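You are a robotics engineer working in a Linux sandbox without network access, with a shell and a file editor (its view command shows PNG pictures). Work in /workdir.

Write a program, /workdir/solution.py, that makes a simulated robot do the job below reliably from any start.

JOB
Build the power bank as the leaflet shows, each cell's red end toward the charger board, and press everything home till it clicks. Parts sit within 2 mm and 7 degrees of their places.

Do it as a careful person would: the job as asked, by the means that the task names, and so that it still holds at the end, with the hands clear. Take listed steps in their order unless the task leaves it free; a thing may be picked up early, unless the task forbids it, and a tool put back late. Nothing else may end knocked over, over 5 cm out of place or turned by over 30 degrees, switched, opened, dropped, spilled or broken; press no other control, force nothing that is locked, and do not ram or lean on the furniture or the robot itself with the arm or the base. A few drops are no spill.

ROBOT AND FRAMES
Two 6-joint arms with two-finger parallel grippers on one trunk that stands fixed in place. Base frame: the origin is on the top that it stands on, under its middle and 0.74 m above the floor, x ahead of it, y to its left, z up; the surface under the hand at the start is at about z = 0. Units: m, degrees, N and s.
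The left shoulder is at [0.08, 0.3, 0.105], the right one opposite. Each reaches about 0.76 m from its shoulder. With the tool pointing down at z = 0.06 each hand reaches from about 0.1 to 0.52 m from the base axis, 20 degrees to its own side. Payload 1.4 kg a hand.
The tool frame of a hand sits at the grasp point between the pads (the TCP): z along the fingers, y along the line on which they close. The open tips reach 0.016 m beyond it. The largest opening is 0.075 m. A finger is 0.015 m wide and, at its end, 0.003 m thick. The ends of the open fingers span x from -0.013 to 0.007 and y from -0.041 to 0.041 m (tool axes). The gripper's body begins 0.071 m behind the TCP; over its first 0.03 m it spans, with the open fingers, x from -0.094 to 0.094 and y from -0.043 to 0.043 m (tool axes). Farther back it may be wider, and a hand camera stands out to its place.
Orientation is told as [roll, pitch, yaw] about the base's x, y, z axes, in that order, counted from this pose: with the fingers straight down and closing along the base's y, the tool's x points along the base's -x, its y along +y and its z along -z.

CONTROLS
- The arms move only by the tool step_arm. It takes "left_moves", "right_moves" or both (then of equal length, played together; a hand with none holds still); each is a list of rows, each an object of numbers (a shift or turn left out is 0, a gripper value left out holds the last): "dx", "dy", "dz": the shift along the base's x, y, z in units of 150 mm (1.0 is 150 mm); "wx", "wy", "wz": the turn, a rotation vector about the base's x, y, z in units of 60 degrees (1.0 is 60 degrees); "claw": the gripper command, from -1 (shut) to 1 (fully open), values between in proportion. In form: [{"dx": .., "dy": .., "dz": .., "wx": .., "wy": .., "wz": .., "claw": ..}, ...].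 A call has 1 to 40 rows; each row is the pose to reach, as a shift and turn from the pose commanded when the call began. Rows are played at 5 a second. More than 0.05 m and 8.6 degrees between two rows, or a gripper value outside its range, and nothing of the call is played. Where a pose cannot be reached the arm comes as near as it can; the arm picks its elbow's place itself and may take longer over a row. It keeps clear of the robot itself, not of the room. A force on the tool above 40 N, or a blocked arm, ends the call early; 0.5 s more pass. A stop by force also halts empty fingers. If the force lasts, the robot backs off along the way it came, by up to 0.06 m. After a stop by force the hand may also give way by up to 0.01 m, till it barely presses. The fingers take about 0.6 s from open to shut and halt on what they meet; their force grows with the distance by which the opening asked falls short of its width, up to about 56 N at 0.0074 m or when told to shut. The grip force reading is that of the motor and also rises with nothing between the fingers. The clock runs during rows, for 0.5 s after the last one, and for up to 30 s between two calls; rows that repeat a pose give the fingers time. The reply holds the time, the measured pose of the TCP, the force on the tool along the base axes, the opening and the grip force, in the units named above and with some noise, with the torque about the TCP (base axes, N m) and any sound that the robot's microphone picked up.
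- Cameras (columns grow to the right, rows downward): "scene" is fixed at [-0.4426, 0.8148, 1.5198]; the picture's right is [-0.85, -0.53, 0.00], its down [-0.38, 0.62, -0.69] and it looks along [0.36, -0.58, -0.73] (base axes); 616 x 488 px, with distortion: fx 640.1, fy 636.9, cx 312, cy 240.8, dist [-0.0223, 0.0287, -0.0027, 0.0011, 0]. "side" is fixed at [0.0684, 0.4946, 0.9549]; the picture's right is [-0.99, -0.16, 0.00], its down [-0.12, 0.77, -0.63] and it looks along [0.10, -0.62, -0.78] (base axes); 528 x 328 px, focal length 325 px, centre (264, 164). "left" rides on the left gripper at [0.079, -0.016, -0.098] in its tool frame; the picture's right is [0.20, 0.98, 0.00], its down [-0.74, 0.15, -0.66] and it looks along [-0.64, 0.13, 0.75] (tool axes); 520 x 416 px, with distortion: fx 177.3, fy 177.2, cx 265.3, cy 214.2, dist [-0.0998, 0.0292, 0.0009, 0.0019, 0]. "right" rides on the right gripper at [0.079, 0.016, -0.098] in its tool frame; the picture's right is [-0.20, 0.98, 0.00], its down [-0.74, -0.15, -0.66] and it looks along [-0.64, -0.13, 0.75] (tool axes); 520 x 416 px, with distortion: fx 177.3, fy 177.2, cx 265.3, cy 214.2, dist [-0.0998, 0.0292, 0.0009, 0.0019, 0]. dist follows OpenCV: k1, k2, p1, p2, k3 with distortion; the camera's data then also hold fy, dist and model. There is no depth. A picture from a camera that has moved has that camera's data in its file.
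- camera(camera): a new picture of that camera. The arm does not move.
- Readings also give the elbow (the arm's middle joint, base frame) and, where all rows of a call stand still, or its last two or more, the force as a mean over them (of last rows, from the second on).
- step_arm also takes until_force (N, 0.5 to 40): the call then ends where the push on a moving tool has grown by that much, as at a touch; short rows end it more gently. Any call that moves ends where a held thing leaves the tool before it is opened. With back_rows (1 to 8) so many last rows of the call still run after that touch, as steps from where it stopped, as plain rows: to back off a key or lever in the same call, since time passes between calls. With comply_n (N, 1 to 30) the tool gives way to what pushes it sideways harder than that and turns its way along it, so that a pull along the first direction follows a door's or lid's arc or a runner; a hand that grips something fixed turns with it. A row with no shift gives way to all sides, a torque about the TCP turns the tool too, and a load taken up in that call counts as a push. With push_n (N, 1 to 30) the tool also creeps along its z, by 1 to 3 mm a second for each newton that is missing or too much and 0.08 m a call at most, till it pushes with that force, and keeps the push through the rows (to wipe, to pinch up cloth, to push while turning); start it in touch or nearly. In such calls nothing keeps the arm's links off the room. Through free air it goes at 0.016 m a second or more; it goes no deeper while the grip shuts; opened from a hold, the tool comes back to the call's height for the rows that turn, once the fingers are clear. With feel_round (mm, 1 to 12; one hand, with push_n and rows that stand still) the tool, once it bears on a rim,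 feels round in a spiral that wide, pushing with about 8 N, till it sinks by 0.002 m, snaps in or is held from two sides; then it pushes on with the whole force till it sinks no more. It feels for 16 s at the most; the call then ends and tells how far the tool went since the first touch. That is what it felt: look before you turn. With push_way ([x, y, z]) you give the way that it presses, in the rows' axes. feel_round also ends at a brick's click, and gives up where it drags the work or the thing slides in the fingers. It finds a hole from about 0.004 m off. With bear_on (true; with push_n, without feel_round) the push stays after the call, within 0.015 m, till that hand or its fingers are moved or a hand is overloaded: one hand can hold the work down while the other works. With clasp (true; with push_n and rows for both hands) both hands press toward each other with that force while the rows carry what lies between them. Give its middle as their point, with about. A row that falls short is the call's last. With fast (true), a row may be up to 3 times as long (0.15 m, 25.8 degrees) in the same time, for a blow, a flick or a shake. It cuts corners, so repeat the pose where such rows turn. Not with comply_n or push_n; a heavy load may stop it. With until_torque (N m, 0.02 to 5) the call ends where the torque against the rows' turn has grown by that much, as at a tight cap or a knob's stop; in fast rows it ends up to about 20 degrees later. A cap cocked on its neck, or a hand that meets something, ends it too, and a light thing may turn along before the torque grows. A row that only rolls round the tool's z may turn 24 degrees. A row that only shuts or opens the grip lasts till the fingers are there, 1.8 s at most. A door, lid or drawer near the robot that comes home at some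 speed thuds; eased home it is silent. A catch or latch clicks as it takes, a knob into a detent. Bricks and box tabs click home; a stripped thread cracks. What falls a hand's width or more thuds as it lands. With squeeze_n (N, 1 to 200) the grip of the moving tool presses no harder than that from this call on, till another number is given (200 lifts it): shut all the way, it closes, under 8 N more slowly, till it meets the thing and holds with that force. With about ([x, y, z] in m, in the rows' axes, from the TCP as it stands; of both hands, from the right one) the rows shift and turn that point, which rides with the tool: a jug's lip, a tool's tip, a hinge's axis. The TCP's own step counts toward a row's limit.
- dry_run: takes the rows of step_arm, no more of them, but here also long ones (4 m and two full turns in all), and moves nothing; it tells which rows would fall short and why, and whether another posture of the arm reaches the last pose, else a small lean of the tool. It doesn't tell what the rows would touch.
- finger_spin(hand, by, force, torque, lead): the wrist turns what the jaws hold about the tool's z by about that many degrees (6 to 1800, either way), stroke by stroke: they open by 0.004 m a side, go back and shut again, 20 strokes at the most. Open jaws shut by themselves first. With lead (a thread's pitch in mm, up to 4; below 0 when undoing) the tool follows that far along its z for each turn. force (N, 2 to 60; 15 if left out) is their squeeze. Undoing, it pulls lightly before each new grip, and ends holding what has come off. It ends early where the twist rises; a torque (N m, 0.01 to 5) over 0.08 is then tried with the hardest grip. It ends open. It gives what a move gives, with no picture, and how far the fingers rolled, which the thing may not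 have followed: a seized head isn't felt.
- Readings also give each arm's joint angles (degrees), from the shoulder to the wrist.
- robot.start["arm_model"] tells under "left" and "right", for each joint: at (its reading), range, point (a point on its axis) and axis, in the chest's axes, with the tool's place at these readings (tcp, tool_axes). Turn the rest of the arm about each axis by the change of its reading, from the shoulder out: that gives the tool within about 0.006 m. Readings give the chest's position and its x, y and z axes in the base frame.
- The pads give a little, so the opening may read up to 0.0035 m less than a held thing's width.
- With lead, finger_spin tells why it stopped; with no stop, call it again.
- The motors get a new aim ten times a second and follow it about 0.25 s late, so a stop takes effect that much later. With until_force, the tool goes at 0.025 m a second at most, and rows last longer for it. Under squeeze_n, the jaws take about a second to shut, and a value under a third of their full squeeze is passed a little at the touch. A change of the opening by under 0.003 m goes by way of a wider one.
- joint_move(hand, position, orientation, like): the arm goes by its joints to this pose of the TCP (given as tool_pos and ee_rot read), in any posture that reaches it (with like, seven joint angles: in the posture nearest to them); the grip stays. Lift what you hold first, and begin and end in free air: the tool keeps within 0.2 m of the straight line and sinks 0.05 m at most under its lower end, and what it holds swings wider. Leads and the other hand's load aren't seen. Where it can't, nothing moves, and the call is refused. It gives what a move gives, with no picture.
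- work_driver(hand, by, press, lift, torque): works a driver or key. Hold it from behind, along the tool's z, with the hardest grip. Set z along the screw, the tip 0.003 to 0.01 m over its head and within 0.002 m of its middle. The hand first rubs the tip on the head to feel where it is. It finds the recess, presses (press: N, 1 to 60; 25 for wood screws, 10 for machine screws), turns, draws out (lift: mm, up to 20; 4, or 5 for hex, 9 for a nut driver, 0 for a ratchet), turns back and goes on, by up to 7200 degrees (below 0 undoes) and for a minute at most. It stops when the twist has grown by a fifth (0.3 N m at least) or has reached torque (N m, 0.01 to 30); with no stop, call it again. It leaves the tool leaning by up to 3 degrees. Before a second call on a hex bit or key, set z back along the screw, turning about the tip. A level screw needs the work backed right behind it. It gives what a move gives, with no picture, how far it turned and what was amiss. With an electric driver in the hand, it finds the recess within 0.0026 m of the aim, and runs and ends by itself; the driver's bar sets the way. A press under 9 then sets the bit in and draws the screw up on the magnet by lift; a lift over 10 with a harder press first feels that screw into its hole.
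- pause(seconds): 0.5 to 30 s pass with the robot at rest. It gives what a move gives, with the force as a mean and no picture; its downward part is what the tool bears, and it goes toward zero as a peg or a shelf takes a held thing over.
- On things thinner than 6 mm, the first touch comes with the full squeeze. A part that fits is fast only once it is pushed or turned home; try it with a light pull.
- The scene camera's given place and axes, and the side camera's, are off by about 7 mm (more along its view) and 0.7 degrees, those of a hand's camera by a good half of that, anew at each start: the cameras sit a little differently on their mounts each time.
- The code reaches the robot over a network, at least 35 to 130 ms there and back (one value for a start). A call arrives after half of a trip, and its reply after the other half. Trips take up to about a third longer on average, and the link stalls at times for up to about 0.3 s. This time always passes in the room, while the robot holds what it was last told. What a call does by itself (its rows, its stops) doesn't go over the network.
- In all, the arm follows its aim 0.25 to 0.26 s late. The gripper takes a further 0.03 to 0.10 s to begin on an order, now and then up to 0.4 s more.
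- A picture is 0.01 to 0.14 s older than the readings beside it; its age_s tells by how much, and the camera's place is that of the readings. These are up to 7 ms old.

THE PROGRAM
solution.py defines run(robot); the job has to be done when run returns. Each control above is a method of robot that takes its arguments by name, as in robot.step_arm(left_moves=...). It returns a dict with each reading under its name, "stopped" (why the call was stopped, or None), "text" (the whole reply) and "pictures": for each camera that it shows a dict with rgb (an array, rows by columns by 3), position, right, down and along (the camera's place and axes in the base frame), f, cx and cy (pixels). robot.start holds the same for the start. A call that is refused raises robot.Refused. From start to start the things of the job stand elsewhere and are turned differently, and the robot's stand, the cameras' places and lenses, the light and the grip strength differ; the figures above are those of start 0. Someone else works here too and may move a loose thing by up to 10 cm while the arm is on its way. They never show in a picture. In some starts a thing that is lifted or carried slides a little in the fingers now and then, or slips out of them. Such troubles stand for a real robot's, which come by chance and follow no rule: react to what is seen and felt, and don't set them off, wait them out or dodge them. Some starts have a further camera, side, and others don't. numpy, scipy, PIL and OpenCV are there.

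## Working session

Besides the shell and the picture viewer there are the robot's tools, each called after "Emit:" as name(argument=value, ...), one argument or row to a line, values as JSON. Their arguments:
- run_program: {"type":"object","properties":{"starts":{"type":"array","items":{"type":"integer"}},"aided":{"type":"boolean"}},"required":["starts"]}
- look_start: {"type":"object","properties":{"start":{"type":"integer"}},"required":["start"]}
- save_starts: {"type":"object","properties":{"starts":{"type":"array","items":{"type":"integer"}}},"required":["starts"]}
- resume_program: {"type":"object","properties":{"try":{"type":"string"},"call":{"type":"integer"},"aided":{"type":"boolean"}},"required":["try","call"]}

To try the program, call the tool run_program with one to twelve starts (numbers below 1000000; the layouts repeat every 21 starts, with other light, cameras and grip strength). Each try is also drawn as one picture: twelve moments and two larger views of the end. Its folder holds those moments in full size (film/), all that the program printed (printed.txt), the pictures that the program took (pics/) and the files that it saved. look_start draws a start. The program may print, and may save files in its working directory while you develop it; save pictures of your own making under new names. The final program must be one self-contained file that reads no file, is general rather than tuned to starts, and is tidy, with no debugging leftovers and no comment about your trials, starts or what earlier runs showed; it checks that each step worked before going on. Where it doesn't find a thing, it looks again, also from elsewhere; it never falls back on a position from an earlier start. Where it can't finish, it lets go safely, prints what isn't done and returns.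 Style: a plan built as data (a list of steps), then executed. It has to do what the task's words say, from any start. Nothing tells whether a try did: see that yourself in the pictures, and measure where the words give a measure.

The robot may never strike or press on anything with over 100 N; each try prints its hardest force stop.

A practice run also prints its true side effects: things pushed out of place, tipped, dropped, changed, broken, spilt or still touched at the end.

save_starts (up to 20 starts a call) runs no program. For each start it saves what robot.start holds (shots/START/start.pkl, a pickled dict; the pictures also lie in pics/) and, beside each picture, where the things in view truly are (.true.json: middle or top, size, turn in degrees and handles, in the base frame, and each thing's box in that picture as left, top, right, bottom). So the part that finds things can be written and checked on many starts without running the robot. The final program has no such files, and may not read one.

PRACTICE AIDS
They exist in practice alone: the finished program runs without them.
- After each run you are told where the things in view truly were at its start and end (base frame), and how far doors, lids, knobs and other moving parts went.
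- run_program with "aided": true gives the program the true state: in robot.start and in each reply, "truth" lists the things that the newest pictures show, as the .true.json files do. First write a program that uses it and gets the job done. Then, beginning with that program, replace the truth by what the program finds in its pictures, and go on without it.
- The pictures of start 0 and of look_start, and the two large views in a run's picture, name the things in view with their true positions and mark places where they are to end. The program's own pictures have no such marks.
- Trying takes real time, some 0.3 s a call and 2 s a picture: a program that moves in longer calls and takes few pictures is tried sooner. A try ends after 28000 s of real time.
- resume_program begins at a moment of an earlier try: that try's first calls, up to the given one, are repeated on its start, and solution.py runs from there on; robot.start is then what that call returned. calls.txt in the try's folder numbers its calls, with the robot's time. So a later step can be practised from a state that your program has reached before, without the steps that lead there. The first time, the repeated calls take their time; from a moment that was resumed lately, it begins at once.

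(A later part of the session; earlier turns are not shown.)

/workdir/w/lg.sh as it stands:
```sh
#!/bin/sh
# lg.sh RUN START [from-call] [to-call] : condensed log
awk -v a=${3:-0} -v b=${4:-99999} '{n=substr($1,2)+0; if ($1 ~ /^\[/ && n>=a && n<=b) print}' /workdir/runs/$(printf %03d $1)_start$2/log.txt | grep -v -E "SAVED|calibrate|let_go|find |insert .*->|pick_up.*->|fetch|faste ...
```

```bash
cd /workdir; cat src/f_room.py src/g_grips.py; cat w/hook.py
```

```text
# ---------------------------------------------------------------- the room

# Balls that cover the hand but for its fingers, and the wider ones that the robot keeps clear of itself.
HAND_BALLS = np.array([(77, 16, -100, 23), (-45, 0, -110, 48), (-17, 36, -80, 26), (-17, -36, -80, 26),
                       (-15, 45, -55, 20), (-15, -45, -55, 20), (-45, 42, -65, 20), (-45, -42, -65, 20)], float)
GUARD_BALLS = np.array([(84, 20, -134, 46), (-22, 29, -76, 71), (-20, -37, -77, 64), (2, 41, -22, 40),
                        (3, -40, -19, 39), (-63, 0, -203, 78)], float)
LEAFLET_LEAN = np.radians(22)
CRUISE = 42


def load_of(opening, kind=None, hold=None):
    """The corners of the fingers, and of the part that they hold, in the hand's frame."""
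    fingers = [finger_points(side, opening)[:2].reshape(-1, 3) for side in (-1, 1)]
    return np.vstack(fingers + ([carry(inverse(hold), SHAPES[kind].corners)] if kind else []))


def distance_to_segment(points, a, b):
    share = np.clip((points - a) @ (b - a) / ((b - a) @ (b - a)), 0, 1)
    return length(points - a - share[:, None] * (b - a))


class Room:
    """What the arm keeps clear of. Until the wall and the leaflets are seen, it assumes them close by."""

    def __init__(self, arm):
        self.chain, self.told = arm.chain, arm.told
        self.wall = frame((300, -630, 0), (0, 0, -90))
        self.stand = frame((470, -300, 0))
        self.leaflets = np.arange(-500, 700, 10.0)

    def measure(self, views):
        """Finds the lines where the table meets the wall and the leaflets; their x points off the table."""
        self.wall = self.border(views, -90, range(270, 520, 4), np.arange(20, 420, 8.0)) @ frame((10, 0, 0))
        self.stand = self.border(views, 0, range(380, 560, 4), np.arange(-280, 100, 8.0))
        along = np.arange(-500, 700, 10.0)
        behind = carry(self.stand, [(x, y, 0) for y in along for x in range(10, 80, 10)])
        bare = (consensus(views, View.shows_table, behind).reshape(len(along), -1) > 0.6).any(1)
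        self.leaflets = along[ndimage.binary_opening(~ndimage.binary_opening(bare, np.ones(3)), np.ones(9))]

    def border(self, views, way, distances, along):
        best, distances = [], np.array(distances)
        for turn in np.arange(-8, 8.1, 1):
            line_frame = frame(self.chain.foot, (0, 0, way + turn))
            points = carry(line_frame, [(x, y, 0) for x in distances for y in along])
            green = consensus(views, View.greenness, points).reshape(len(distances), -1)
            steps = np.nan_to_num(green[:-4] + green[1:-3] - green[3:-1] - green[4:]).clip(-0.2, 0.2).mean(1) / 2
            best.append((steps.max(), line_frame @ frame((distances[steps.argmax() + 2], 0, 0))))
        contrast, pose = max(best, key=first)
        if contrast < 0.01:
            raise Trouble("the table's border was not seen")
        return pose

    def gaps(self, points):
        """How far each point is from the wall, the leaflets and the mast."""
        x, y, z = carry(inverse(self.stand), points).T
        before = z * np.sin(LEAFLET_LEAN) - x * np.cos(LEAFLET_LEAN)
        beside = np.abs(y[:, None] - np.r_[self.leaflets, 1e4]).min(1) - 10
        return np.min([-carry(inverse(self.wall), points)[:, 0], np.maximum(before, beside), length(points[:, :2]) - 62], 0)

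    def own_gap(self, joints):
        """The room that is left, as the robot reckons it, between the hand and the arm's foot or its upper link."""
        hand, points, _ = self.told.links(joints)
        balls = carry(hand, GUARD_BALLS[:, :3])
        foot = length(np.maximum(np.abs(balls - self.told.foot) - (7, 76, 50), 0))
        return (np.minimum(foot, distance_to_segment(balls, *points[1:3]) - 15) - GUARD_BALLS[:, 3]).min()

    def gap(self, joints, load):
        """The least room that the arm has, and its load: the corners of the fingers and of what they hold."""
        hand, points, _ = self.chain.links(joints)
        balls, sizes, load = carry(hand, HAND_BALLS[:, :3]), HAND_BALLS[:, 3], carry(hand, load)
        return np.r_[self.gaps(points[2:]) - (45, 48, 55, 45), self.gaps(balls) - sizes, self.gaps(load), balls[:, 2] - sizes + 5,
                     distance_to_segment(load, self.chain.foot, self.chain.foot + 70 * UP) - 38, self.own_gap(joints) + 12].min()

    def strain(self, pose, load):
        """How awkward a pose of the hand is; inf if the arm cannot take it."""
        joints = self.chain.solve(pose)
        if joints is None:
            return np.inf
        slack, gap = self.chain.slack(joints), self.gap(joints, load)
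        if slack < 2.5 or gap < 8:
            return np.inf
        return abs(joints[5]) / 60 + np.exp((10 - slack) / 5) + np.exp((25 - gap) / 10)

    def leg(self, a, b):
        """Joint angles from a to b, along which the fingertips' height changes evenly."""
        ends = self.chain.pose(a), self.chain.pose(b)
        count = int(max(np.abs(b - a).max() / 7, length(ends[1][:3, 3] - ends[0][:3, 3]) / 35)) + 2
        path = []
        for share in np.sin(np.linspace(0, np.pi / 2, count + 1)[1:]) * 0.4 + np.linspace(0, 0.6, count + 1)[1:]:
            joints = a + share * (b - a)
            pose = self.chain.pose(joints)
            lack = ends[0][2, 3] + share * (ends[1][2, 3] - ends[0][2, 3]) - pose[2, 3]
            level = self.chain.solve(raised(pose, lack), joints)
            path.append(level if level is not None and (lack > 0 or self.chain.slack(level) > 2) else joints)
        return path

    def routes(self, start, goal, load):
        """The ways between two sets of joint angles, direct or by poses nearer to the middle: the clear ones, then the tight."""
        def hub(joints, most):
            swing = np.clip(joints[0], -most, most)
            pose = frame(self.chain.foot + 240 * direction(swing) + (0, 0, 70), (0, 0, swing - joints[5])) @ DOWN
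            return self.chain.solve(pose, np.r_[swing, 10, 100, 60, 90, joints[5]])

        least, tight = min(self.gap(start, load) - 3, self.gap(goal, load) - 3, 15), []
        out, back = hub(start, 30), hub(goal, 30)
        for stops in ([], [out], [back], [out, back], [hub(start, 55), hub(goal, 55)]):
            stops = [start, *stops, goal]
            path = [joints for a, b in zip(stops, stops[1:]) for joints in self.leg(a, b)]
            if (gap := min(self.gap(joints, load) for joints in path)) > least:
                yield path
            elif gap > 4:
                tight.append((-gap, path))
        yield from (path for _, path in sorted(tight, key=first))


def consensus(views, reading, points):
    """For each point, the mean of what the views read there, the nearer ones counting more."""
    read = np.array([reading(view, points) for view in views])
    weights = np.array([length(points - view.camera[:3, 3]) ** -4 for view in views]) * np.isfinite(read)
    return np.nansum(read * weights, 0) / np.where(weights.any(0), weights.sum(0), np.nan)


# ---------------------------------------------------------------- grips

@dataclass(frozen=True)
class Grip:
    """A way to hold a part: between which point's sides, turned how, how wide, and how far the tips
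    reach beyond that point. One that does not fit serves only to move the part; one with a tumble, a roll
    and a pitch, is for a part that has fallen over. To let go, the fingers open by the slack."""
    point: tuple
    yaw: float
    width: float
    depth: float
    fits: bool = True
    cost: float = 0.0
    slack: float = 4.0
    tumble: tuple = ()

    def hold(self, pitch=0, roll=0, skew=0):
        """The hand's pose in the part's frame."""
        over, round_ = self.tumble or (0, 0)
        return (frame(self.point, (0, 0, self.yaw + skew)) @ frame(turn=(over, 0, 0)) @ DOWN @
                frame(turn=(0, round_ + pitch, 0)) @ frame(turn=(roll, 0, 0)) @ frame((0, 0, self.depth)))

    def shifts(self):
        """Where the fingers lack room, they hold the part less deeply, or by a corner of their pads."""
        corners = [(x, 0, z) for x, z in ((4, -1.5), (-4, -1.5), (6, -3), (-6, -3)) if self.tumble]
        return np.array([(0, 0, -less) for less in (0, 1.3, 2.6) if self.depth - less > -0.7] + corners)


def both_ways(point, yaw, *rest, **options):
    return [Grip(point, yaw + turn, *rest, **options) for turn in (0, 180)]


def all_round(point, yaw, width, rolls=(0,)):
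    return [Grip(point, yaw, width, 2, False, 4, tumble=(roll, pitch)) for roll in rolls for pitch in range(0, 360, 6)]


def strip_grips(*places):
    return ([Grip((0, y, 15), 90, 3, 0.5) for y in places] + all_round((0, 0, 14), 0, 62) +
            [grip for y in (0, 20) for grip in all_round((0, y, 8.5), 0, 17, (90,))])


GRIPS = {
    'board': both_ways((-3, 0, 6.5), 0, 54.6, 0.8, slack=2.4) + both_ways((0, 0, 0.8), 90, 23.2, 0, False, 6),
    'cap': [Grip((0, 0, 11), 0, 8, 3, slack=3)] + all_round((0, 0, 10), 0, 8) + [Grip((0, 0, 7.5), 0, 15, 2, False, 6, tumble=(90, 0))],
    'display': [Grip((0, y, 12), 90, 14, 3, cost=abs(y) / 4, slack=2.6) for y in (-3, 0, 3)] + [Grip((0, 0, 11), 0, 18, 3, False)] +
               all_round((0, 0, 9), 90, 14) + all_round((0, 0, 9), 0, 18) + all_round((0, 0, 7.6), 0, 15.2, (-90, 90)),
    'red strip': strip_grips(12, -12), 'yellow strip': strip_grips(0), 'black strip': strip_grips(0),
    'cell': both_ways((0, 0, 0), 0, 18, 2.5) + both_ways((0, 0, 0), 90, 65, 3, False) +
            [grip for x in (-16, 16) for grip in both_ways((x, 0, 0), 0, 18, 2.5, cost=3)] +
            [grip for x in (-24, 24) for grip in both_ways((x, 0, 0), 0, 18, 1, False, 5)],
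    'strap': [Grip((0, y, 5), 90, 14, 2, slack=3) for y in (-11, 11)] + [Grip((0, 0, 5), 0, 68, 2, cost=2)] +
             [Grip((0, y, 5), 90, 14, 2, False, 5) for y in (-22, 22)],
    'lid': both_ways((0, 0, 4), 0, 68, 2) + [grip for x in (-35, 35) for grip in both_ways((x, 0, 4), 0, 68, 2, False, 5)],
    'shell': [grip for x in either_way((0, 20, 40)) for grip in both_ways((x, 0, 16), 0, 68, 2, cost=abs(x) / 15)],
}

# The turns about its middle that leave a part as it is.
TWINS = {'cap': [(0, 0, yaw) for yaw in range(15, 360, 15)], 'display': [(0, 0, 180)], 'strap': [(0, 0, 180)],
         **dict.fromkeys(STRIPS, 180 * np.eye(3))}

# How far the hand may pitch, roll and skew from a grip. The pads square the part up as they close.
LEANS = {
    'lid': ((0,), (0,), (0,)), 'shell': ((0, 12), (0,), (0,)), 'board': ((0, 12), (0,), (0,)), 'strap': ((0, 12, 24), (0, 10), (0,)),
    'cell': ((0, 12, 24, 35), (0, 12, 24), (0, 28)), 'cap': ((0, 12, 24, 35), (0, 10), (0,)),
    'display': ((0, 12, 24, 33), (0, 10, 20), (0, 22)), **dict.fromkeys(STRIPS, ((0, 12, 24), (0,), (0,))),
}

# The ways to set a part down, the best first: its lie, how far it may then lean, and how many more turns it needs.
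ON_SIDE = [(FALLEN, 30, 1), (inverse(FALLEN), 30, 1)]
STANDS = {
    'cap': [(UPRIGHT, 15, 0)] + ON_SIDE, **dict.fromkeys(STRIPS, [(UPRIGHT, 5, 0)] + ON_SIDE),
    'display': [(UPRIGHT, 15, 0)] + ON_SIDE + [(frame(turn=(x, 0, 0)), 20, rank) for x, rank in ((90, 1), (-90, 1), (180, 2))],
}
RESTAGING = 16


def tilt(hand):
    return angle_between(hand[:3, 2], -UP)


def headroom(hand):
    """How high each of the balls that cover the hand is over the table."""
    return carry(hand, HAND_BALLS[:, :3])[:, 2] - HAND_BALLS[:, 3]


def rests(kind, hold):
    """The ways to set down a part that is held so, the best first: its pose, and how often in all it is then laid down."""
    for lie, sway, rank in STANDS.get(kind, [(UPRIGHT, 15, 0)]):
        axis = unit(np.cross((lie @ hold)[:3, 2], -UP))
        leaning = [frame(turn=lean * axis) @ lie for lean in np.linspace(0, sway, 6) if tilt(lie @ hold) - lean < 50]
        poses = [raised(pose, 0.7 - underside(kind, pose)) for pose in leaning]
        for pose in itertools.islice((pose for pose in poses if headroom(pose @ hold).min() > 6), 1):
            yield pose, rank + 1


def stops_for(kind, hold):
    return next(rests(kind, hold), (None, 9))[1]


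@functools.cache
def least_stops(kind, grip, pitch):
    return 0 if grip.fits else stops_for(kind, grip.hold(pitch) @ frame((0, 0, -6)))


def twins(kind, pose):
    return [pose] + [pose @ SHAPES[kind].spun(turn) for turn in TWINS.get(kind, ())]


def finger_room(hand, openings, others, floor=-100):
    """The least distance of the fingers, and of the rest of the hand, from the other shapes and the floor."""
    skin = [SKIN[s] + (0, s * opening / 2, 0) for s in (-1, 1) for opening in openings]
    points = carry(hand, np.vstack(skin + [HAND_BALLS[:, :3]]))
    sizes = np.r_[np.zeros(len(points) - len(HAND_BALLS)), HAND_BALLS[:, 3]]
    gaps = [(shape.distance(carry(inverse(pose), points)) - sizes).min() for shape, pose in others
            if (length(points - carry(pose, shape.middle)) - sizes).min() < shape.radius + 3]
    return min(gaps + [points[:, 2].min() - floor])


def drawn_back(hand, load, height):
    """The hand drawn back along its fingers until none of its load is under that height."""
    lack = max(0, height - carry(hand, load)[:, 2].min())
    return hand @ frame((0, 0, lack / hand[2, 2]))


@dataclass
class Pick:
    """A grip on a part: the hand's pose in the part's frame, its opening, the most that the shut fingers
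    may read, the hold once the part is lifted, and how often at least the part has to be laid down on its way."""
    grip: Grip
    reach: np.ndarray
    opening: float
    widest: float
    hold: np.ndarray
    stops: int


def picks(room, kind, pose, others):
    """The picks that the arm can make, each after its cost, the easiest first."""
    def rate(cost, grip, lean, twin):
        reach, width = twin @ grip.hold(*lean), grip.width + abs(lean[2]) / 4
        if tilt(pose @ reach) > 46:
            return []
        for shift, spare in itertools.product(grip.shifts(), (6, 4, 2.2)):
            hand, opening = pose @ reach @ frame(shift), min(width + 2 * spare, 75)
            if finger_room(hand, (opening, grip.width), others, floor) > 0.6:
                load = load_of(opening)
                cost += room.strain(hand, load) + (6 - spare) / 2 + min(1.5 * length(shift), 4)
                pick = Pick(grip, reach @ frame(shift), opening, grip.width + 2 + abs(lean[1]) / 6,
                            grip.hold(lean[0]) @ frame(shift), least_stops(kind, grip, lean[0]))
                return [(cost, pick)] if cost < np.inf and room.strain(drawn_back(hand, load, CRUISE + 8), load) < np.inf else []
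        return []

    floor, turns = min(underside(kind, pose), 5) - 0.6, twins(kind, UPRIGHT)
    ways = [(grip.cost + sum((np.abs(lean) / (12, 8, 7)) ** 1.5) + RESTAGING * least_stops(kind, grip, lean[0]), grip, lean)
            for lean in itertools.product(*map(either_way, LEANS[kind])) for grip in GRIPS[kind] if not (grip.tumble and any(lean))]
    return cheapest_first(((*way, twin) for way in sorted(ways, key=first) for twin in turns), rate)


def drop_height(hand, grip, others):
    """How far above this pose the fingers must stay so that they have room to let go."""
    for height in np.arange(0, 22, 0.5):
        if finger_room(raised(hand, height), (grip.width, grip.width + grip.slack - 0.4), others) > 0.4:
            return height
    return np.inf


def landings(room, kind, hold, grip, stages, others):
    """The turns with which the part, held so, can pass the stages and be let go: each after its cost, the best first."""
    load = load_of(grip.width, kind, hold)
    options = [(room.strain(stages[-1] @ turn @ hold, load), turn) for turn in twins(kind, UPRIGHT)
               if grip.fits and turn[2, 2] > 0]
    options = [(strain + drop_height(stages[-1] @ turn @ hold, grip, others) / 2, turn)
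               for strain, turn in sorted(options, key=first)[:6]
               if strain < np.inf and room.strain(drawn_back(stages[0] @ turn @ hold, load, CRUISE), load) < np.inf]
    return sorted((option for option in options if option[0] < np.inf), key=first)


"""Development harness: logging, checkpoints, overlays."""
import sys; sys.path.insert(0,'/workdir/w')
import pickle, time, os, traceback
import bank
from bank import *
np.set_printoptions(precision=2,suppress=True,linewidth=200)
class Proxy:
    def __init__(s,robot,n=0): s.r=robot; s.n=n; s.start=robot.start; s.Refused=robot.Refused; s.t=0; s.truth=None
    def step_arm(s,**k):
        if s.n>LIMIT[0] or time.process_time()>1200: raise RuntimeError('too many calls')
        s.n+=1; r=s.r.step_arm(**k); s.t=r['t']; s.last=r
        s.odd(r)
        return r
    def odd(s,r):
        extra=[l for l in r['text'].split('\n') if not l.startswith(('left_','right_','chest','t:','truth','right joints allow','left joints allow','stops so far','head pan')) and l.strip()]
        if r.get('stopped') or extra: log('   !!',r.get('stopped'),extra[:4])
    def camera(s,**k):
        s.n+=1; r=s.r.camera(**k); s.lastcam=r; s.truth=r.get('truth')
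        if 'heard' in r['text']: log('  !! in camera call',[l for l in r['text'].split('\n') if 'heard' in l])
        return r
    def dry_run(s,**k):
        s.n+=1; r=s.r.dry_run(**k)
        if 'fall short' in r['text']: log('   ?? dry',len(k['right_moves']),r['text'].replace('\n',' ')[:230])
        if 'heard' in r['text']: log('  !! in dry run',r['text'])
        return r
    def pause(s,**k): s.n+=1; return s.r.pause(**k)
LIMIT=[2600]; RAW=[False]; P=[None]; DEPTH=[0]; F=[None]; VIEWS=[]
def log(*a):
    if P[0] is None: return
    if F[0] is None: F[0]=open('log.txt','w')
    print('[%d %.0fs]'%(P[0].n,P[0].t),*a,file=F[0],flush=True)
def short(x):
    if isinstance(x,np.ndarray) and x.shape==(4,4): return 'P(%.1f,%.1f,%.1f h%.1f t%.1f)'%(*x[:3,3],heading(x[:3,0]),min(angle_between(x[:3,2],UP),angle_between(x[:3,2],-UP)))
    if isinstance(x,Part): return '%s@%s'%(x.kind,short(x.pose))
    if isinstance(x,Step): return x.name
    if isinstance(x,Posture): return '%s(%d)'%('askew' if x.askew else 'flat',len(x.sights))
    if isinstance(x,View): return 'v%d'%getattr(x,'n',-1)
    if isinstance(x,Pick): return 'Pick(%s y%d w%.0f o%.0f %s)'%(short(x.reach),x.grip.yaw,x.grip.width,x.opening,x.grip.tumble)
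    if isinstance(x,Fit): return 'Fit(%s s%.2f v%.2f)'%(short(x.pose),x.support,x.seen)
    if isinstance(x,(list,tuple)): return '('+' '.join(short(i) for i in x[:6])+')' if len(x)<=6 else '[%d]'%len(x)
    if isinstance(x,np.ndarray): return str(x.round(2)) if x.size<=24 else 'arr'
    if isinstance(x,(float,np.floating)): return '%.2f'%x
    return str(x)[:40]
def trace(cls,name,after=None):
    if not hasattr(cls,name): return
    f=getattr(cls,name)
    def g(self,*a,**k):
        before=' '.join(short(x) for x in a)+' '+' '.join('%s=%s'%(n,short(x)) for n,x in k.items()); DEPTH[0]+=1
        try: r=f(self,*a,**k)
        except Trouble as e:
            DEPTH[0]-=1; log(' '*DEPTH[0]+name,before,'TROUBLE',e); raise
        DEPTH[0]-=1; log(' '*DEPTH[0]+name,before,'->',short(r),after(self,a,k,r) if after else ''); return r
    setattr(cls,name,g)
_look=Bench.look
def look(self):
    v=_look(self); v.n=P[0].n; v.fits=[]; v.truth=P[0].truth; VIEWS.append(v); return v
Bench.look=look
_fit=View.fit
def fit(self,shape,*a,**k):
    f=_fit(self,shape,*a,**k)
    if hasattr(self,'fits'): self.fits.append(([n for n,s in [*SHAPES.items(),*LOOKS.items()] if s is shape][0],f))
    return f
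View.fit=fit
def flush():
    for v in VIEWS:
        w=View(np.clip(v.rgb,0,255).round().astype(np.uint8),v.lens,v.joints,v.hand,v.mount,v.opening); w.n,w.fits,w.truth=v.n,v.fits,v.truth
        pickle.dump(w,open('v%d.pkl'%v.n,'wb'))
    VIEWS.clear()
def save(b,tag):
    r=b.robot; b.robot=b.arm.robot=None; pickle.dump((b,r.n),open('state_%s.pkl'%tag,'wb')); b.robot=b.arm.robot=r; flush(); log('=== SAVED',tag,'call',r.n)
def recal(b,run):
    import glob
    V=[pickle.load(open(f,'rb')) for f in sorted(glob.glob('/workdir/runs/%s/v*.pkl'%run))]
    for v in V: v.rgb=v.rgb.astype(np.float32)
    b.calibrate(V); b.loose=[p for p in b.loose if p.worth>.2]
def start(robot,state=None):
    if state:
        b,n=pickle.load(open('/workdir/runs/'+state,'rb')); P[0]=b.robot=b.arm.robot=Proxy(robot,n); b.todo=make_plan()[len(b.done):]; b.fumbles=0; return b
    P[0]=Proxy(robot); return Builder(P[0],make_plan())
lastfit=lambda s,a,k,r: short(a[0].fits[-1][1]) if a[0].fits else ''
err=lambda s,a,k,r: 'err %s F %s'%(short(offset(s.pose,a[0])),short(s.force))
for n in ('choose','pick_up','align','insert','press','find','put_down','choose_shell','resting_place','seems_placed','recover','fetch','mend','fused','lower','find_shell','fasten','examine','kept_in_grip','stand_clear'): trace(Builder,n)
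trace(Builder,'close_in',lambda s,a,k,r:'END '+short(VIEWS[-1].fits[-1][1])); trace(Bench,'locate',lambda s,a,k,r:versus(s,a[0].kind,a[0].pose) if r else '')
trace(Bench,'calibrate',lambda s,a,k,r:short(s.shell)+short(s.arm.chain.errors))
trace(Chain,'calibrate'); trace(Room,'measure',lambda s,a,k,r:short(s.wall)+short(s.stand)+str([(int(a),int(b)) for a,b in zip(s.leaflets,s.leaflets[1:]) if b-a>11]))
trace(Bench,'fit_mount',lambda s,a,k,r:short(offset(s.mount,s.given)))
trace(Bench,'get_bearings',lambda s,a,k,r:'\n'+'\n'.join('     %s %.2f'%(short(p),p.worth) for p in s.loose))
trace(Bench,'sight_shell',lastfit); trace(Bench,'sight_held',lambda s,a,k,r:lastfit(s,a,k,r)+' held '+short(s.held.pose)+' '+versus(s,s.held.kind,a[0].hand@s.held.pose))
trace(Arm,'settle',err); trace(Arm,'make_up',err); trace(Arm,'glide',err); trace(Arm,'push',err); trace(Arm,'grip',lambda s,a,k,r:'%.1f at %s'%(s.opening,short(s.pose)))
NAME={'shell':'shell','lid':'bank lid','cell':'green cell','strap':'strap','board':'charger','display':'display','cap':'button cap','red strip':'red contact','yellow strip':'yellow contact','black strip':'black contact'}
def true_in_shell(kind,near,truth=None):
    truth=truth or P[0].truth or []; sh=[t for t in truth if 'bank shell' in t['name']]
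    if not sh: return 'no shell'
    sh=sh[0]; S=frame(1000*np.array(sh['centre'])-(0,0,12),(0,0,sh['yaw']))
    c=[(carry(inverse(S),1000*np.array(t['centre'])),t) for t in truth if NAME[kind] in t['name']]
    if not c: return 'none'
    p,t=min(c,key=lambda x:length(x[0]-near)); return 'TRUE (%.1f,%.1f,%.1f) y%.0f t%.0f foot%.0f'%(*p,wrapped(t['yaw']-sh['yaw']),t['tilt'],1000*t['foot_top_z'][0])
def versus(b,kind,pose):
    if P[0] is None: return ''
    L=inverse(b.shell)@pose; m=carry(L,SHAPES[kind].middle)
    return 'EST (%.1f,%.1f,%.1f) y%.0f t%.0f '%(*m,heading(L[:3,0]),angle_between(L[:3,2],UP))+true_in_shell(kind,m)
def guarded(f):
    def run(robot):
        t=time.time()
        try: f(robot)
        except Exception: log(traceback.format_exc()); print(traceback.format_exc()[-600:])
        flush(); print('calls',P[0].n,'sim %.0f real %.0f cpu %.0f'%(P[0].t,time.time()-t,time.process_time()))
    return run

def report(b):
    """True state of everything in the shell."""
    truth=P[0].truth or []; sh=[t for t in truth if 'bank shell' in t['name']]
    if not sh: return 'no shell'
    sh=sh[0]; S=frame(1000*np.array(sh['centre'])-(0,0,12),(0,0,sh['yaw'])); out=['shell %s %s'%(sh['centre'],sh['yaw'])]
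    for t in truth:
        p=carry(inverse(S),1000*np.array(t['centre']))
        if t is not sh and abs(p[0])<100 and abs(p[1])<40: out.append('%s(%.0f,%.0f,%.0f y%.0f t%.0f)'%(t['name'].split()[-1] if 'strip' not in t['name'] else t['name'].split()[0],*p,wrapped(t['yaw']-sh['yaw']),t['tilt']))
    return ' '.join(out)
def explore(b,last=99,go_on=False):
    while b.todo and len(b.done)<=last:
        plan_drop(b)
        try: step=b.do_next()
        except Trouble as e:
            log('STEP FAILED',b.todo[0].name,e); save(b,'failed%d'%len(b.todo) if go_on else 'failed')
            if not go_on or b.held: break
            k=b.todo.pop(0).kind; b.loose=[p for p in b.loose if not (p.kind==k and p.strayed)]; continue
        b.look(); log('STATE',step.name,report(b)); save(b,len(b.done))
    b.stand_clear(); b.look()
DROP={'odds':{},'when':None,'rng':np.random.default_rng(),'b':None}
def plan_drop(b):
    r=DROP['rng']; k=b.todo[0].kind; DROP['b']=b
    DROP['when']=None if r.random()>=DROP['odds'].get(k.split()[-1],0) else ('transit',r.uniform(.1,1)) if r.random()<.65 else ('hover',0)
def let_fall(arm,path):
    DROP['when']=None; log('FORCED DROP',DROP['b'].held.kind,short(arm.pose))
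    arm.play(path,arm.opening+7); raise Trouble('the held thing left the tool')
_travel=Bench.travel
def travel(s,pose,opening=None):
    w=DROP['when']
    if w and w[0]=='transit' and s.held and s.held.kind!='shell':
        path=s.way(pose,opening); k=max(1,int(w[1]*(len(path)-1))); s.arm.play(path[:k]); let_fall(s.arm,(path[k:]+path[-1:]*3)[:3])
    _travel(s,pose,opening)
Bench.travel=travel
_settle=Arm.settle
def settle(s,pose,*a,**k):
    w=DROP['when']
    if w and w[0]=='hover' and DROP['b'].held:
        s.glide(nudged(pose,np.r_[DROP['rng'].normal(0,1.5,2),DROP['rng'].uniform(0,8),0,0,0])); let_fall(s,[s.goal]*3)
    _settle(s,pose,*a,**k)
Arm.settle=settle
_recover=Builder.recover
def recover(s):
    log('MISHAP',sys.exc_info()[1]); _recover(s)
Builder.recover=recover
```

```bash
cd /workdir; cat src/d_arm.py; cat w/data.py w/show.py w/t73.py w/t72.py
```

```text
# ---------------------------------------------------------------- the arm

JOINTS = [0, 1, 3, 4, 5, 6]
STIFFNESS = np.array([85, 85, 85, 10, 10, 10]) * np.pi / 180 * 1000
DRAG = np.array([0.3, 0.42, 0.55, 0.45, 0.4, 0.35])
SHIVER = np.array([1.3, 1.7, -1.7, 1.3, -1.3, 1.3])


def shivering(joints, size=1.0):
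    """A dying shiver about the joint angles, which frees the joints from their friction."""
    return [joints + SHIVER * share * (-1) ** k for k, share in enumerate(np.linspace(size, 0, round(12 * size)))]


class Chain:
    """The arm's kinematics, with errors: offsets of the joints, the stand's height and lean, the sag."""

    # Joint offsets, their sag under the hand's weight, the stand's height and lean, the hand's mounting.
    USUAL = np.array([0, 0, 0, 0, 0, 0.16, 0.03, 0.95, 1.3, 0, 0, -0.77, -1.4, 0, 0, 0.1, 0])
    DOUBTS = np.array([3, 3, 3, 3, 3, 0.03, 0.05, 0.25, 0.3, 1.5, 0.2, 0.2, 0.6, 0.8, 0.7, 0.2, 0.2])

    def __init__(self, start):
        model, chest = start['arm_model']['right'], np.array(start['chest position'])
        self.zero, self.limits = np.array(model['at'])[JOINTS], np.array(model['range'])[JOINTS]
        self.points = 1000 * (np.array(model['point'])[JOINTS] + chest)
        self.axes = unit(np.array(model['axis'])[JOINTS])
        self.rest = from_axes(1000 * (model['tcp'] + chest), *model['tool_axes']) @ TIP
        self.foot = self.points[0] * (1, 1, 0)
        self.set_errors(np.zeros(len(self.DOUBTS)))

    def set_errors(self, errors):
        self.errors = errors
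        self.offsets, self.sag = np.r_[0, errors[:5]], np.r_[0, errors[5:9], 0]
        self.stand = frame((0, 0, errors[9]), (*errors[10:12], 0))
        self.hand = self.rest @ frame(errors[12:15], (*errors[15:17], 0))

    def stiff_links(self, angles):
        pose, points, axes = self.stand, [], []
        for point, axis, angle in zip(self.points, self.axes, np.radians(angles)):
            points.append(pose[:3, :3] @ point + pose[:3, 3])
            axes.append(pose[:3, :3] @ axis)
            turn = np.eye(4)
            turn[:3, :3] = cv2.Rodrigues(axis * angle)[0]
            turn[:3, 3] = point - turn[:3, :3] @ point
            pose = pose @ turn
        return pose @ self.hand, np.array(points), np.array(axes)

    def links(self, joints):
        """The hand's pose, and a point on each joint's axis and that axis."""
        angles = joints + self.offsets - self.zero
        pose, points, axes = self.stiff_links(angles)
        if not self.sag.any():
            return pose, points, axes
        levers = carry(pose, (-40, 0, -110)) - points
        return self.stiff_links(angles + self.sag * (levers[:, 0] * axes[:, 1] - levers[:, 1] * axes[:, 0]) / 100)

    def pose(self, joints):
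        return self.links(joints)[0]

    def rates(self, joints):
        """The hand's pose, and the step that it makes for a degree of each joint."""
        pose, points, axes = self.links(joints)
        return pose, np.vstack([np.radians(np.cross(axes, pose[:3, 3] - points)).T, axes.T])

    def solve(self, pose, joints=None):
        """The joint angles for a pose of the hand, or None."""
        if joints is None:
            wrist = carry(pose, (-45, 0, -150)) - self.foot
            swing = heading(wrist)
            joints = np.array([swing, 15, 95, 60, 90, wrapped(swing - heading(np.cross(pose[:3, 1], UP)))])
        for _ in range(20):
            now, rates = self.rates(joints)
            error = offset(pose, now)
            if np.abs(error).max() < 1e-3:
                return joints
            change = np.linalg.solve(rates.T @ rates + 1e-5 * np.eye(6), rates.T @ error)
            joints = joints + change * min(1, 30 / np.abs(change).max())
        return None

    def calibrate(self, sights):
        """Fits the errors to sights of one thing at rest: pairs of a view and the thing's fit there."""
        held = [inverse(view.hand) @ fit.pose for view, fit in sights]
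        weights = [np.linalg.cholesky(np.linalg.inv(fit.doubt + spread(0.5, 0.5, 0.5, 0.2, 0.2, 0.2))).T
                   for _, fit in sights]

        def thing(guess):
            return frame((guess[0], guess[1], 0), (0, 0, guess[2]))

        def misfit(guess):
            self.set_errors(guess[3:])
            return np.concatenate([weight @ offset(self.pose(view.joints) @ lay, thing(guess))
                                   for (view, _), lay, weight in zip(sights, held, weights)])

        start = sights[0][1].pose
        guess = np.r_[start[:2, 3], heading(start[:3, 0]), self.errors]
        prior = np.diag(np.r_[0, 0, 0, self.DOUBTS ** -2.0])
        for width in (1000, 1000, 10, 4, 3):
            gaps = misfit(guess)
            slopes = np.array([misfit(guess + 0.05 * step) - gaps for step in np.eye(len(guess))]) / 0.05
            trust = np.repeat(1 / (1 + (length(gaps.reshape(-1, 6)) / width) ** 2), 6)
            guess = guess - np.linalg.solve(slopes * trust @ slopes.T + prior,
                                            slopes * trust @ gaps + prior @ (guess - np.r_[0, 0, 0, self.USUAL]))
        return thing(guess), length(misfit(guess).reshape(-1, 6))

    def slack(self, joints):
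        return np.minimum(joints - self.limits[:, 0], self.limits[:, 1] - joints).min()


class Arm:
    """The right arm. Its soft joints are steered one by one, allowing for their friction."""

    def __init__(self, robot):
        self.robot = robot
        self.sounds = []
        self.told, self.chain = Chain(robot.start), Chain(robot.start)
        self.chain.set_errors(Chain.USUAL)
        self.read(robot.start)
        self.aim, self.goal = self.reading, self.joints

    def read(self, reply):
        turn = Rotation.from_euler('xyz', reply['right_ee_rot'], degrees=True).as_rotvec(degrees=True)
        self.reading = frame(1000 * np.array(reply['right_tool_pos']), turn) @ DOWN
        rough = np.array(reply['right_joint angles'])[JOINTS]
        joints = self.told.solve(self.reading @ TIP, rough)
        self.joints = rough if joints is None else joints
        self.opening = 1000 * reply['right_width']
        self.force = np.array(reply.get('right_mean force', reply['right_force']))
        self.listen(reply)

    def listen(self, reply):
        """Notes the snaps with which parts go home, and the pops with which they come loose again."""
        self.sounds += re.findall('snap|pop', ' '.join(re.findall('heard: .*', reply['text'])))

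    @property
    def clicked(self):
        return self.sounds[-1:] == ['snap']

    def fastened(self, since=0):
        """How many parts more are fast, by the sounds from that one on."""
        return self.sounds[since:].count('snap') - self.sounds[since:].count('pop')

    @property
    def pose(self):
        return self.chain.pose(self.joints)

    def solve(self, pose):
        joints = self.chain.solve(pose, self.goal)
        if joints is None:
            raise Trouble('a pose is out of reach')
        return joints

    def tool(self, joints):
        """The tool's pose, as the robot reckons it, at these joint angles."""
        return self.told.pose(np.clip(joints, *(self.told.limits + (0.3, -0.3)).T)) @ inverse(TIP)

    def rows(self, poses, opening=None):
        """The poses as rows; their turns run on past 180 degrees."""
        claw = {} if opening is None else {'claw': float(np.clip(opening / 37.5 - 1, -1, 1))}
        steps = [np.zeros(6)] + [offset(pose, self.aim) for pose in poses]
        for last, step in zip(steps, steps[1:]):
            if length(step[3:] - last[3:]) > 180:
                step[3:] -= 360 * unit(step[3:])
        return [dict(zip(('dx', 'dy', 'dz', 'wx', 'wy', 'wz'), (step / np.repeat((150, 60), 3)).tolist()), **claw)
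                for step in steps[1:]]

    def allows(self, path, opening=None):
        """Whether the robot itself finds the path, and a shiver at its end, in reach and clear of its body."""
        path = path[::-(len(path) // 36 + 1)][::-1] + [path[-1] + SHIVER, path[-1] - SHIVER]
        reply = self.robot.dry_run(right_moves=self.rows(map(self.tool, path), opening))
        self.listen(reply)
        if 'no clear posture' in reply['text']:
            raise Unreachable('a pose is too close to the robot')
        return 'fall short' not in reply['text']

    def play(self, path, opening=None, **options):
        """Sends the joint angles of the path as rows."""
        poses, last = [], self.aim
        for pose in map(self.tool, path):
            step = offset(pose, last)
            count = int(max(length(step[:3]) / 45, length(step[3:]) / 8)) + 1
            poses += [nudged(last, step * (k + 1) / count) for k in range(count)]
            last = pose
        self.goal = path[-1]
        while poses:
            count = next((k for k, pose in enumerate(poses[:40]) if length(offset(pose, self.aim)[3:]) > 165), 40)
            some, poses = poses[:count], poses[count:]
            reply = self.robot.step_arm(right_moves=self.rows(some, opening), **options)
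            self.read(reply)
            if reply['stopped'] or 'out of reach' in reply['text']:
                self.aim, self.goal = self.reading, self.joints
                raise Trouble(reply['stopped'] or 'a pose is out of reach')
            self.aim = some[-1]

    def glide(self, pose, opening=None, pace=8, shake=0):
        """Goes straight to the pose, leading each joint by its friction, and shivers there if told to."""
        start = self.chain.pose(self.goal)
        step = offset(pose, start)
        count = int(max(length(step[:3]) / pace, length(step[3:]) / 5)) + 1
        path = [self.solve(nudged(start, step * k / count)) for k in range(count + 1)]
        led = [b + DRAG * np.clip((b - a) / (0.1 / count), -1, 1) for a, b in zip(path, path[1:])]
        self.play(led + (shivering(path[-1], shake) if shake else led[-1:] * 3 + path[-1:]), opening)

    def settle(self, pose, opening=None, within=0.6, tries=2):
        """Brings the fingertips to a pose in free air. What the arm stays off shows where its aim truly lies."""
        for _ in range(tries):
            if length(offset(pose, self.chain.pose(self.goal))) > 3:
                self.glide(pose, opening, shake=1)
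            else:
                self.play(shivering(self.solve(pose)), opening)
            error = offset(self.reading, self.aim)
            if length(self.force) < 3.5:
                scatter = length(pose[:3, 3] - self.chain.foot) / 60
                self.aim = nudged(self.aim, error * np.clip(length(error[:3]) / scatter, 0.3, 0.9))
            if length(error[:2]) < within and abs(error[2]) < 2 * within:
                break

    def make_up(self, pose, within):
        """Moves on by what the fingertips have stayed off the pose, unless they bear on something."""
        for _ in range(2):
            if length(offset(self.pose, pose)[:3]) > within and length(self.force) < 4:
                self.aim, self.goal = self.reading, self.joints
                self.glide(pose)

    def push(self, pose, force):
        """Aims so far under the pose that the fingertips press down there with about that force (N)."""
        joints = self.solve(pose)
        bent = joints - force * np.degrees(self.chain.rates(joints)[1][2]) / STIFFNESS
        self.play([(self.goal + bent) / 2, bent, bent])

    def grip(self, opening, squeeze=None):
        """Moves the fingers alone."""
        self.play([self.goal] * 4, opening, **({'squeeze_n': squeeze} if squeeze else {}))


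from show import *
from hook import NAME
def views_of(d):
    for f in sorted(glob.glob(d+'/v*.pkl'),key=lambda f:int(f.split('/v')[-1][:-4])):
        v=pickle.load(open(f,'rb')); v.rgb=v.rgb.astype(np.float32); v.dir=d; yield v
def tpose(kind,t):
    P=truth_pose(t)
    if kind=='cell': P[2,3]=1000*t['centre'][2]
    return P
def bench_of(d,tag=0):
    b,n=pickle.load(open(d+'/state_%s.pkl'%tag,'rb'))
    if not hasattr(b,'done'): b.done=make_plan()[:len(b.seated)]; b.crowded=False; b.arm.pops=0
    return b,n
def to_vision(d):
    b,n=bench_of(d)
    for v in views_of(d):
        sh=[t for t in (v.truth or []) if 'bank shell' in t['name']]
        if sh and v.n<=n: T=truth_pose(sh[0])
        if v.n>n: break
    return raised(levelled(b.shell)@inverse(T),.7),b
def true_parts(v,M,kind): return [M@tpose(kind,t) for t in (v.truth or []) if NAME[kind] in t['name'] and (t['tilt']<10 or kind=='cell')]
from dev import *
import glob
def load(run,n):
    r,s=str(run).split('_') if '_' in str(run) else (run,'*')
    d=glob.glob('/workdir/runs/%03d_start%s'%(int(r),s))[0]; v=pickle.load(open(f'{d}/v{n}.pkl','rb')); v.rgb=v.rgb.astype(np.float32); return v
def crop(v,box,size,items=(),gam=.7):
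    im=(255*(np.clip(v.rgb,0,255)/255)**gam).astype(np.uint8); x0,y0,x1,y1=box; sc=size/(x1-x0)
    o=cv2.resize(im[y0:y1,x0:x1],None,fx=sc,fy=sc,interpolation=cv2.INTER_CUBIC)
    for shape,pose in items:
        e=v.edges(shape,pose)[0]
        if len(e):
            for p in v.traced(e,pose)[0]: cv2.circle(o,(int(((p[0]-x0+.5)*sc-.5)*16),int(((p[1]-y0+.5)*sc-.5)*16)),12,(255,0,255),-1,cv2.LINE_AA,4)
    return o
def around_point(v,p,half=60):
    u=np.clip(v.pixels(np.array(p,float)),(half,half*3//4),(520-half,416-half*3//4)).astype(int); return (u[0]-half,u[1]-half*3//4,u[0]+half,u[1]+half*3//4)
if __name__=='__main__':
    # show.py run_start n1,n2 [x0,y0,x1,y1 | @x,y,z,half] [raw|both]
    run=sys.argv[1]; ns=sys.argv[2].split(','); spec=sys.argv[3] if len(sys.argv)>3 else '110,40,410,260'; ims=[];lab=[]
    both=len(sys.argv)>4 and sys.argv[4]=='both'; raw=len(sys.argv)>4 and sys.argv[4]=='raw'
    for n in ns:
        v=load(run,n); last={}
        if spec[0]=='@': q=list(map(float,spec[1:].split(','))); box=around_point(v,q[:3],int(q[3]))
        else: box=tuple(map(int,spec.split(',')))
        for k,f in v.fits:
            if k not in last or f.support>=last[k].support-.1: last[k]=f
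        size=600 if len(ns)*(1+both)<=4 else 420
        if both or raw: ims.append(crop(v,box,size)); lab.append(n)
        if not raw: ims.append(crop(v,box,size,[(SHAPES[k],f.pose) for k,f in last.items() if f.support>.3])); lab.append(n)
    sheet(ims,min(len(ims),2 if size==600 else 3),'/workdir/w/a.png',labels=lab)
from data import *
d='/workdir/runs/046_start94'; b,n=bench_of(d)
G=np.stack(np.meshgrid(np.arange(0,580,20.),np.arange(-720,80,20.),[8],indexing='ij'),-1)[:,:,0]
def cover(places,op):
    c=np.zeros(G.shape[:2],int)
    for pl,p in zip(places,b.outlooks(places)):
        ok=b.room.strain(p,load_of(op))<np.inf
        if not ok: print('unreachable',pl); continue
        v=View(None,b.lens,None,p,b.mount,op)
        s=np.all([v.in_sight((G+o).reshape(-1,3)) for o in ((12,0,8),(-12,0,8),(0,12,8),(0,-12,8),(0,0,-8))],0).reshape(c.shape)
        c+=s&(length(G-v.camera[:3,3])<290)
    return c
def show(c):
    for i in range(len(G))[::-1]: print('%4d '%G[i,0,0]+''.join('#' if length((G[i,j]-b.arm.chain.foot)[:2])<45 else '.' if x==0 else str(min(x,9)) for j,x in list(enumerate(c[i]))[::-1]))
if __name__=='__main__':
    show(cover(FIRST_LOOKS[::2],75)+cover(FIRST_LOOKS[1::2]+FURTHER_LOOKS,15))
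from data import *
d='/workdir/runs/046_start94'; b,n=bench_of(d); P=frame((128,-277,0),(0,0,-156)); ims=[];lab=[]
for v in views_of(d):
    s=v.in_sight(carry(P,SHAPES['display'].corners)).mean()
    if s>0.2 and v.n<330:
        ims.append(crop(v,around_point(v,(128,-277,8),50),300)); lab.append('%d %.1f'%(v.n,s))
print(lab); sheet(ims[:12],4,'a.png',labels=lab[:12])
```

```bash
cd /workdir; ls runs/047_start107 | head -80; Z=0 W=220 sh w/lg.sh 047 107 0 130 | head -60
```

```text
calls.txt
film
film.png
log.txt
pics
printed.txt
solution.py
state_0.pkl
state_failed.pkl
v102.pkl
v105.pkl
v108.pkl
v111.pkl
v114.pkl
v117.pkl
v12.pkl
v123.pkl
v126.pkl
v129.pkl
v132.pkl
v135.pkl
v138.pkl
v141.pkl
v144.pkl
v147.pkl
v15.pkl
v150.pkl
v153.pkl
v156.pkl
v159.pkl
v162.pkl
v167.pkl
v170.pkl
v173.pkl
v176.pkl
v179.pkl
v18.pkl
v182.pkl
v185.pkl
v188.pkl
v191.pkl
v194.pkl
v197.pkl
v200.pkl
v203.pkl
v206.pkl
v21.pkl
v211.pkl
v212.pkl
v24.pkl
v27.pkl
v3.pkl
v30.pkl
v33.pkl
v36.pkl
v39.pkl
v42.pkl
v45.pkl
v48.pkl
v51.pkl
v54.pkl
v57.pkl
v6.pkl
v60.pkl
v63.pkl
v66.pkl
v69.pkl
v72.pkl
v75.pkl
v78.pkl
v81.pkl
v84.pkl
v87.pkl
v9.pkl
v90.pkl
v93.pkl
v96.pkl
v99.pklawk: fatal: cannot open file `/workdir/runs/039_start107/log.txt' for reading: No such file or directory
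```

```bash
cd /workdir; cat w/lg.sh; sed -i 's/R=${R:-039}/R=${R:-047}/' w/lg.sh; head -c 3500 runs/047_start107/log.txt
```

```text
#!/bin/sh
# lg.sh RUN START [from-call] [to-call] : condensed log
awk -v a=${3:-0} -v b=${4:-99999} '{n=substr($1,2)+0; if ($1 ~ /^\[/ && n>=a && n<=b) print}' /workdir/runs/$(printf %03d $1)_start$2/log.txt | grep -v -E "SAVED|calibrate|let_go|find |insert .*->|pick_up.*->|fetch|fasten|TROUBLE|align .*->|sight_shell.*True|lower .*True|kept_in_grip.*True|(glide|push|settle).*-> None err \[ ?-?[01]\.[0-9]* +-?[01]\.[0-9]* +-?[01]\..*F \[ ?-?[0-3]\.[0-9]* +-?[0-3]\.[0-9]* +-?[0-${Z:-3}]\.[0-9]* *\]${X:+|$X}" | sed -E 's/ +/ /g; s/(err \[ ?[^ ]+ [^ ]+ [^ ]+)[^]]*/\1/; s/ arr( [^ ]*| \(.*\))? -> (True|False) Fit\(P\([^)]*\)/ \2/; s/close_in .*END/close_in/; s/locate .*->/locate/; s/(sight_loose v[0-9]+) .*->/\1/; s/(choose [a-z ]*) -> .*Pick/\1 Pick/; s/^\[([0-9]+) [0-9]+s\]/\1/; s/-> None //; s/push P\([^)]*\)/push/; s/(STATE [a-z ]*) shell .* ([a-z]+\([^)]*\))$/\1/; s/(grip .*) at P.*/\1/; s/ of the (first|second) row//; s/lower P\([^)]*\)/lower/; s/ (pace|shake|within|tries)=[0-9.]*//g' | cut -c1-${W:-170}
[12 8s]  fit_mount (v3 v6 v9 v12)  -> None [ 0.6  -1.05  0.4   0.27 -0.15  0.16]
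[12 8s]   calibrate ((v3 Fit(P(243.9,-267.5,-2.4 h-88.5 t0.7) s0.91 v1.00)) (v6 Fit(P(245.6,-268.6,-1.0 h-88.8 t0.5) s0.98 v1.00)) (v9 Fit(P(246.4,-270.1,0.5 h-88.9 t0.5) s0.98 v1.00)) (v12 Fit(P(248.0,-271.8,0.0 h-88.7 t1.2) s0.92 v0.70)))  -> (P(242.9,-272.9,0.0 h-88.9 t0.0) [1.07 0.52 1.45 1.18]) 
[12 8s]  calibrate (v3 v6 v9 v12)  -> 4 P(242.9,-272.9,0.0 h-88.9 t0.0)[-0.15  0.05  0.62  0.67  0.18  0.16  0.03  0.95  1.3   0.02  0.11 -0.81 -1.4   0.01 -0.01  0.11  0.  ]
[45 37s]  fit_mount [15]  -> None [ 0.43 -1.01  0.64  0.28 -0.13  0.19]
[45 37s]   calibrate [15]  -> (P(242.8,-272.7,0.0 h-88.7 t0.0) [1.28 1.44 8.16 1.25 1.28 1.43 1.57 1.83 0.86 2.13 1.22 1.77 1.36 1.41 2.13]) 
[45 37s]  calibrate [15]  -> 14 P(242.8,-272.7,0.0 h-88.7 t0.0)[-0.06 -0.01  0.57  0.65  0.05  0.17  0.02  0.89  1.34 -0.6   0.07 -0.91 -1.11  0.05  0.01  0.15  0.  ]
[45 37s]  measure [15]  -> None P(60.0,-700.2,0.0 h-90.0 t0.0)P(467.4,-278.8,0.0 h3.0 t0.0)[(-420, -170)]
[75 66s]  measure [25]  -> None P(60.0,-696.2,0.0 h-90.0 t0.0)P(467.8,-286.0,0.0 h2.0 t0.0)[(-420, -160)]
[75 66s] get_bearings   -> None 
     lid@P(357.7,-286.4,17.0 h-90.7 t0.1) 0.70
     cell@P(276.2,-457.0,13.7 h-89.7 t2.0) 0.57
     cell@P(489.5,-564.3,10.7 h-113.1 t1.6) 0.48
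     display@P(411.7,-143.3,0.5 h178.2 t0.1) 0.77
     red strip@P(249.8,-43.1,2.3 h-179.1 t0.0) 0.83
     yellow strip@P(298.7,-41.3,-1.2 h-178.9 t0.2) 0.77
     cap@P(77.1,-72.4,-1.8 h65.0 t0.1) 0.80
     black strip@P(348.5,-40.0,1.9 h-179.8 t0.1) 0.16
     cell@P(114.6,-193.4,9.1 h-61.8 t2.5) 0.81
     cell@P(215.3,-452.9,7.2 h-152.3 t3.2) 0.55
     cell@P(209.7,-634.5,10.5 h-155.0 t0.9) 0.49
     cell@P(70.0,-579.4,7.1 h-34.2 t1.0) 0.38
     strap@P(288.1,-573.6,2.9 h93.4 t0.1) 0.43
     strap@P(181.0,-573.2,10.6 h93.0 t0.0) 0.49
[75 66s] === SAVED 0 call 75
[75 66s]  choose_shell charger board  -> None 
[117 144s]   find board  TROUBLE no board is to be seen within reach
[117 144s]  choose charger board  TROUBLE no board is to be seen within reach
[117 144s] fetch charger board  TROUBLE no board is to be seen within reach
[117 144s] MISHAP no board is to be seen within reach
[118 146s]  grip 18.10  -> None 17.7 at P(165.7,-407.5,110.5 h-165.1 t0.4)
[120 152s]  settle P(166.1,-406.3,110.6 h-165.4 t0.3) within=1 tries=4 -> None err [ 0.09  0.29  0.7  -0.   -0.    0.2 ] F [0.5 0.  1.2]
[120 152s] recover   -> None 
[120 152s]  choose_shell charger board  -> None 
[162 216s]   find board  TROUBLE no board is to be seen within reach
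[162 216s]  choose charger board  TROUBLE no board is to be seen within reach
[162 216s] fetch charger board  TROUBLE no board is to be seen within reach
[162 216s] MISHAP no board is to be seen within reach
[163 218s]  grip 17.70  -> None 17.9 at P(166.7,-407.2,111.0 h-165.2 t0.4)
[164 221s]  settle P(167.0,-406.7,111.2 h-165.0 t0.5) within=1 tries=4 -> None err [-0.74 -0.36 -0.1   0.14  0.24  0.1 ] F [-0.9  0.4 -0.7]
[164 221s] recover   -> None 
[164 221s]  choose_shell charger board  -> None 
[206 295s]   find board  TROUBLE no board is to be seen within reach
[206 295s]  choose charger board  TROUBLE no board is to be seen within reach
[206 295s] fetch charger board  TROUBLE no board is to be seen within reach
[206 295s] MISHAP no board is to be seen within reach
[207 297s]  grip 17.90  -> None 17.9 at P(167.7,-406.8,110.9 h-165.0 t0.5)
[208 300s]  settle P(168.2,-406.1,110.7 h-165.3 t0.5) within=1 t
```

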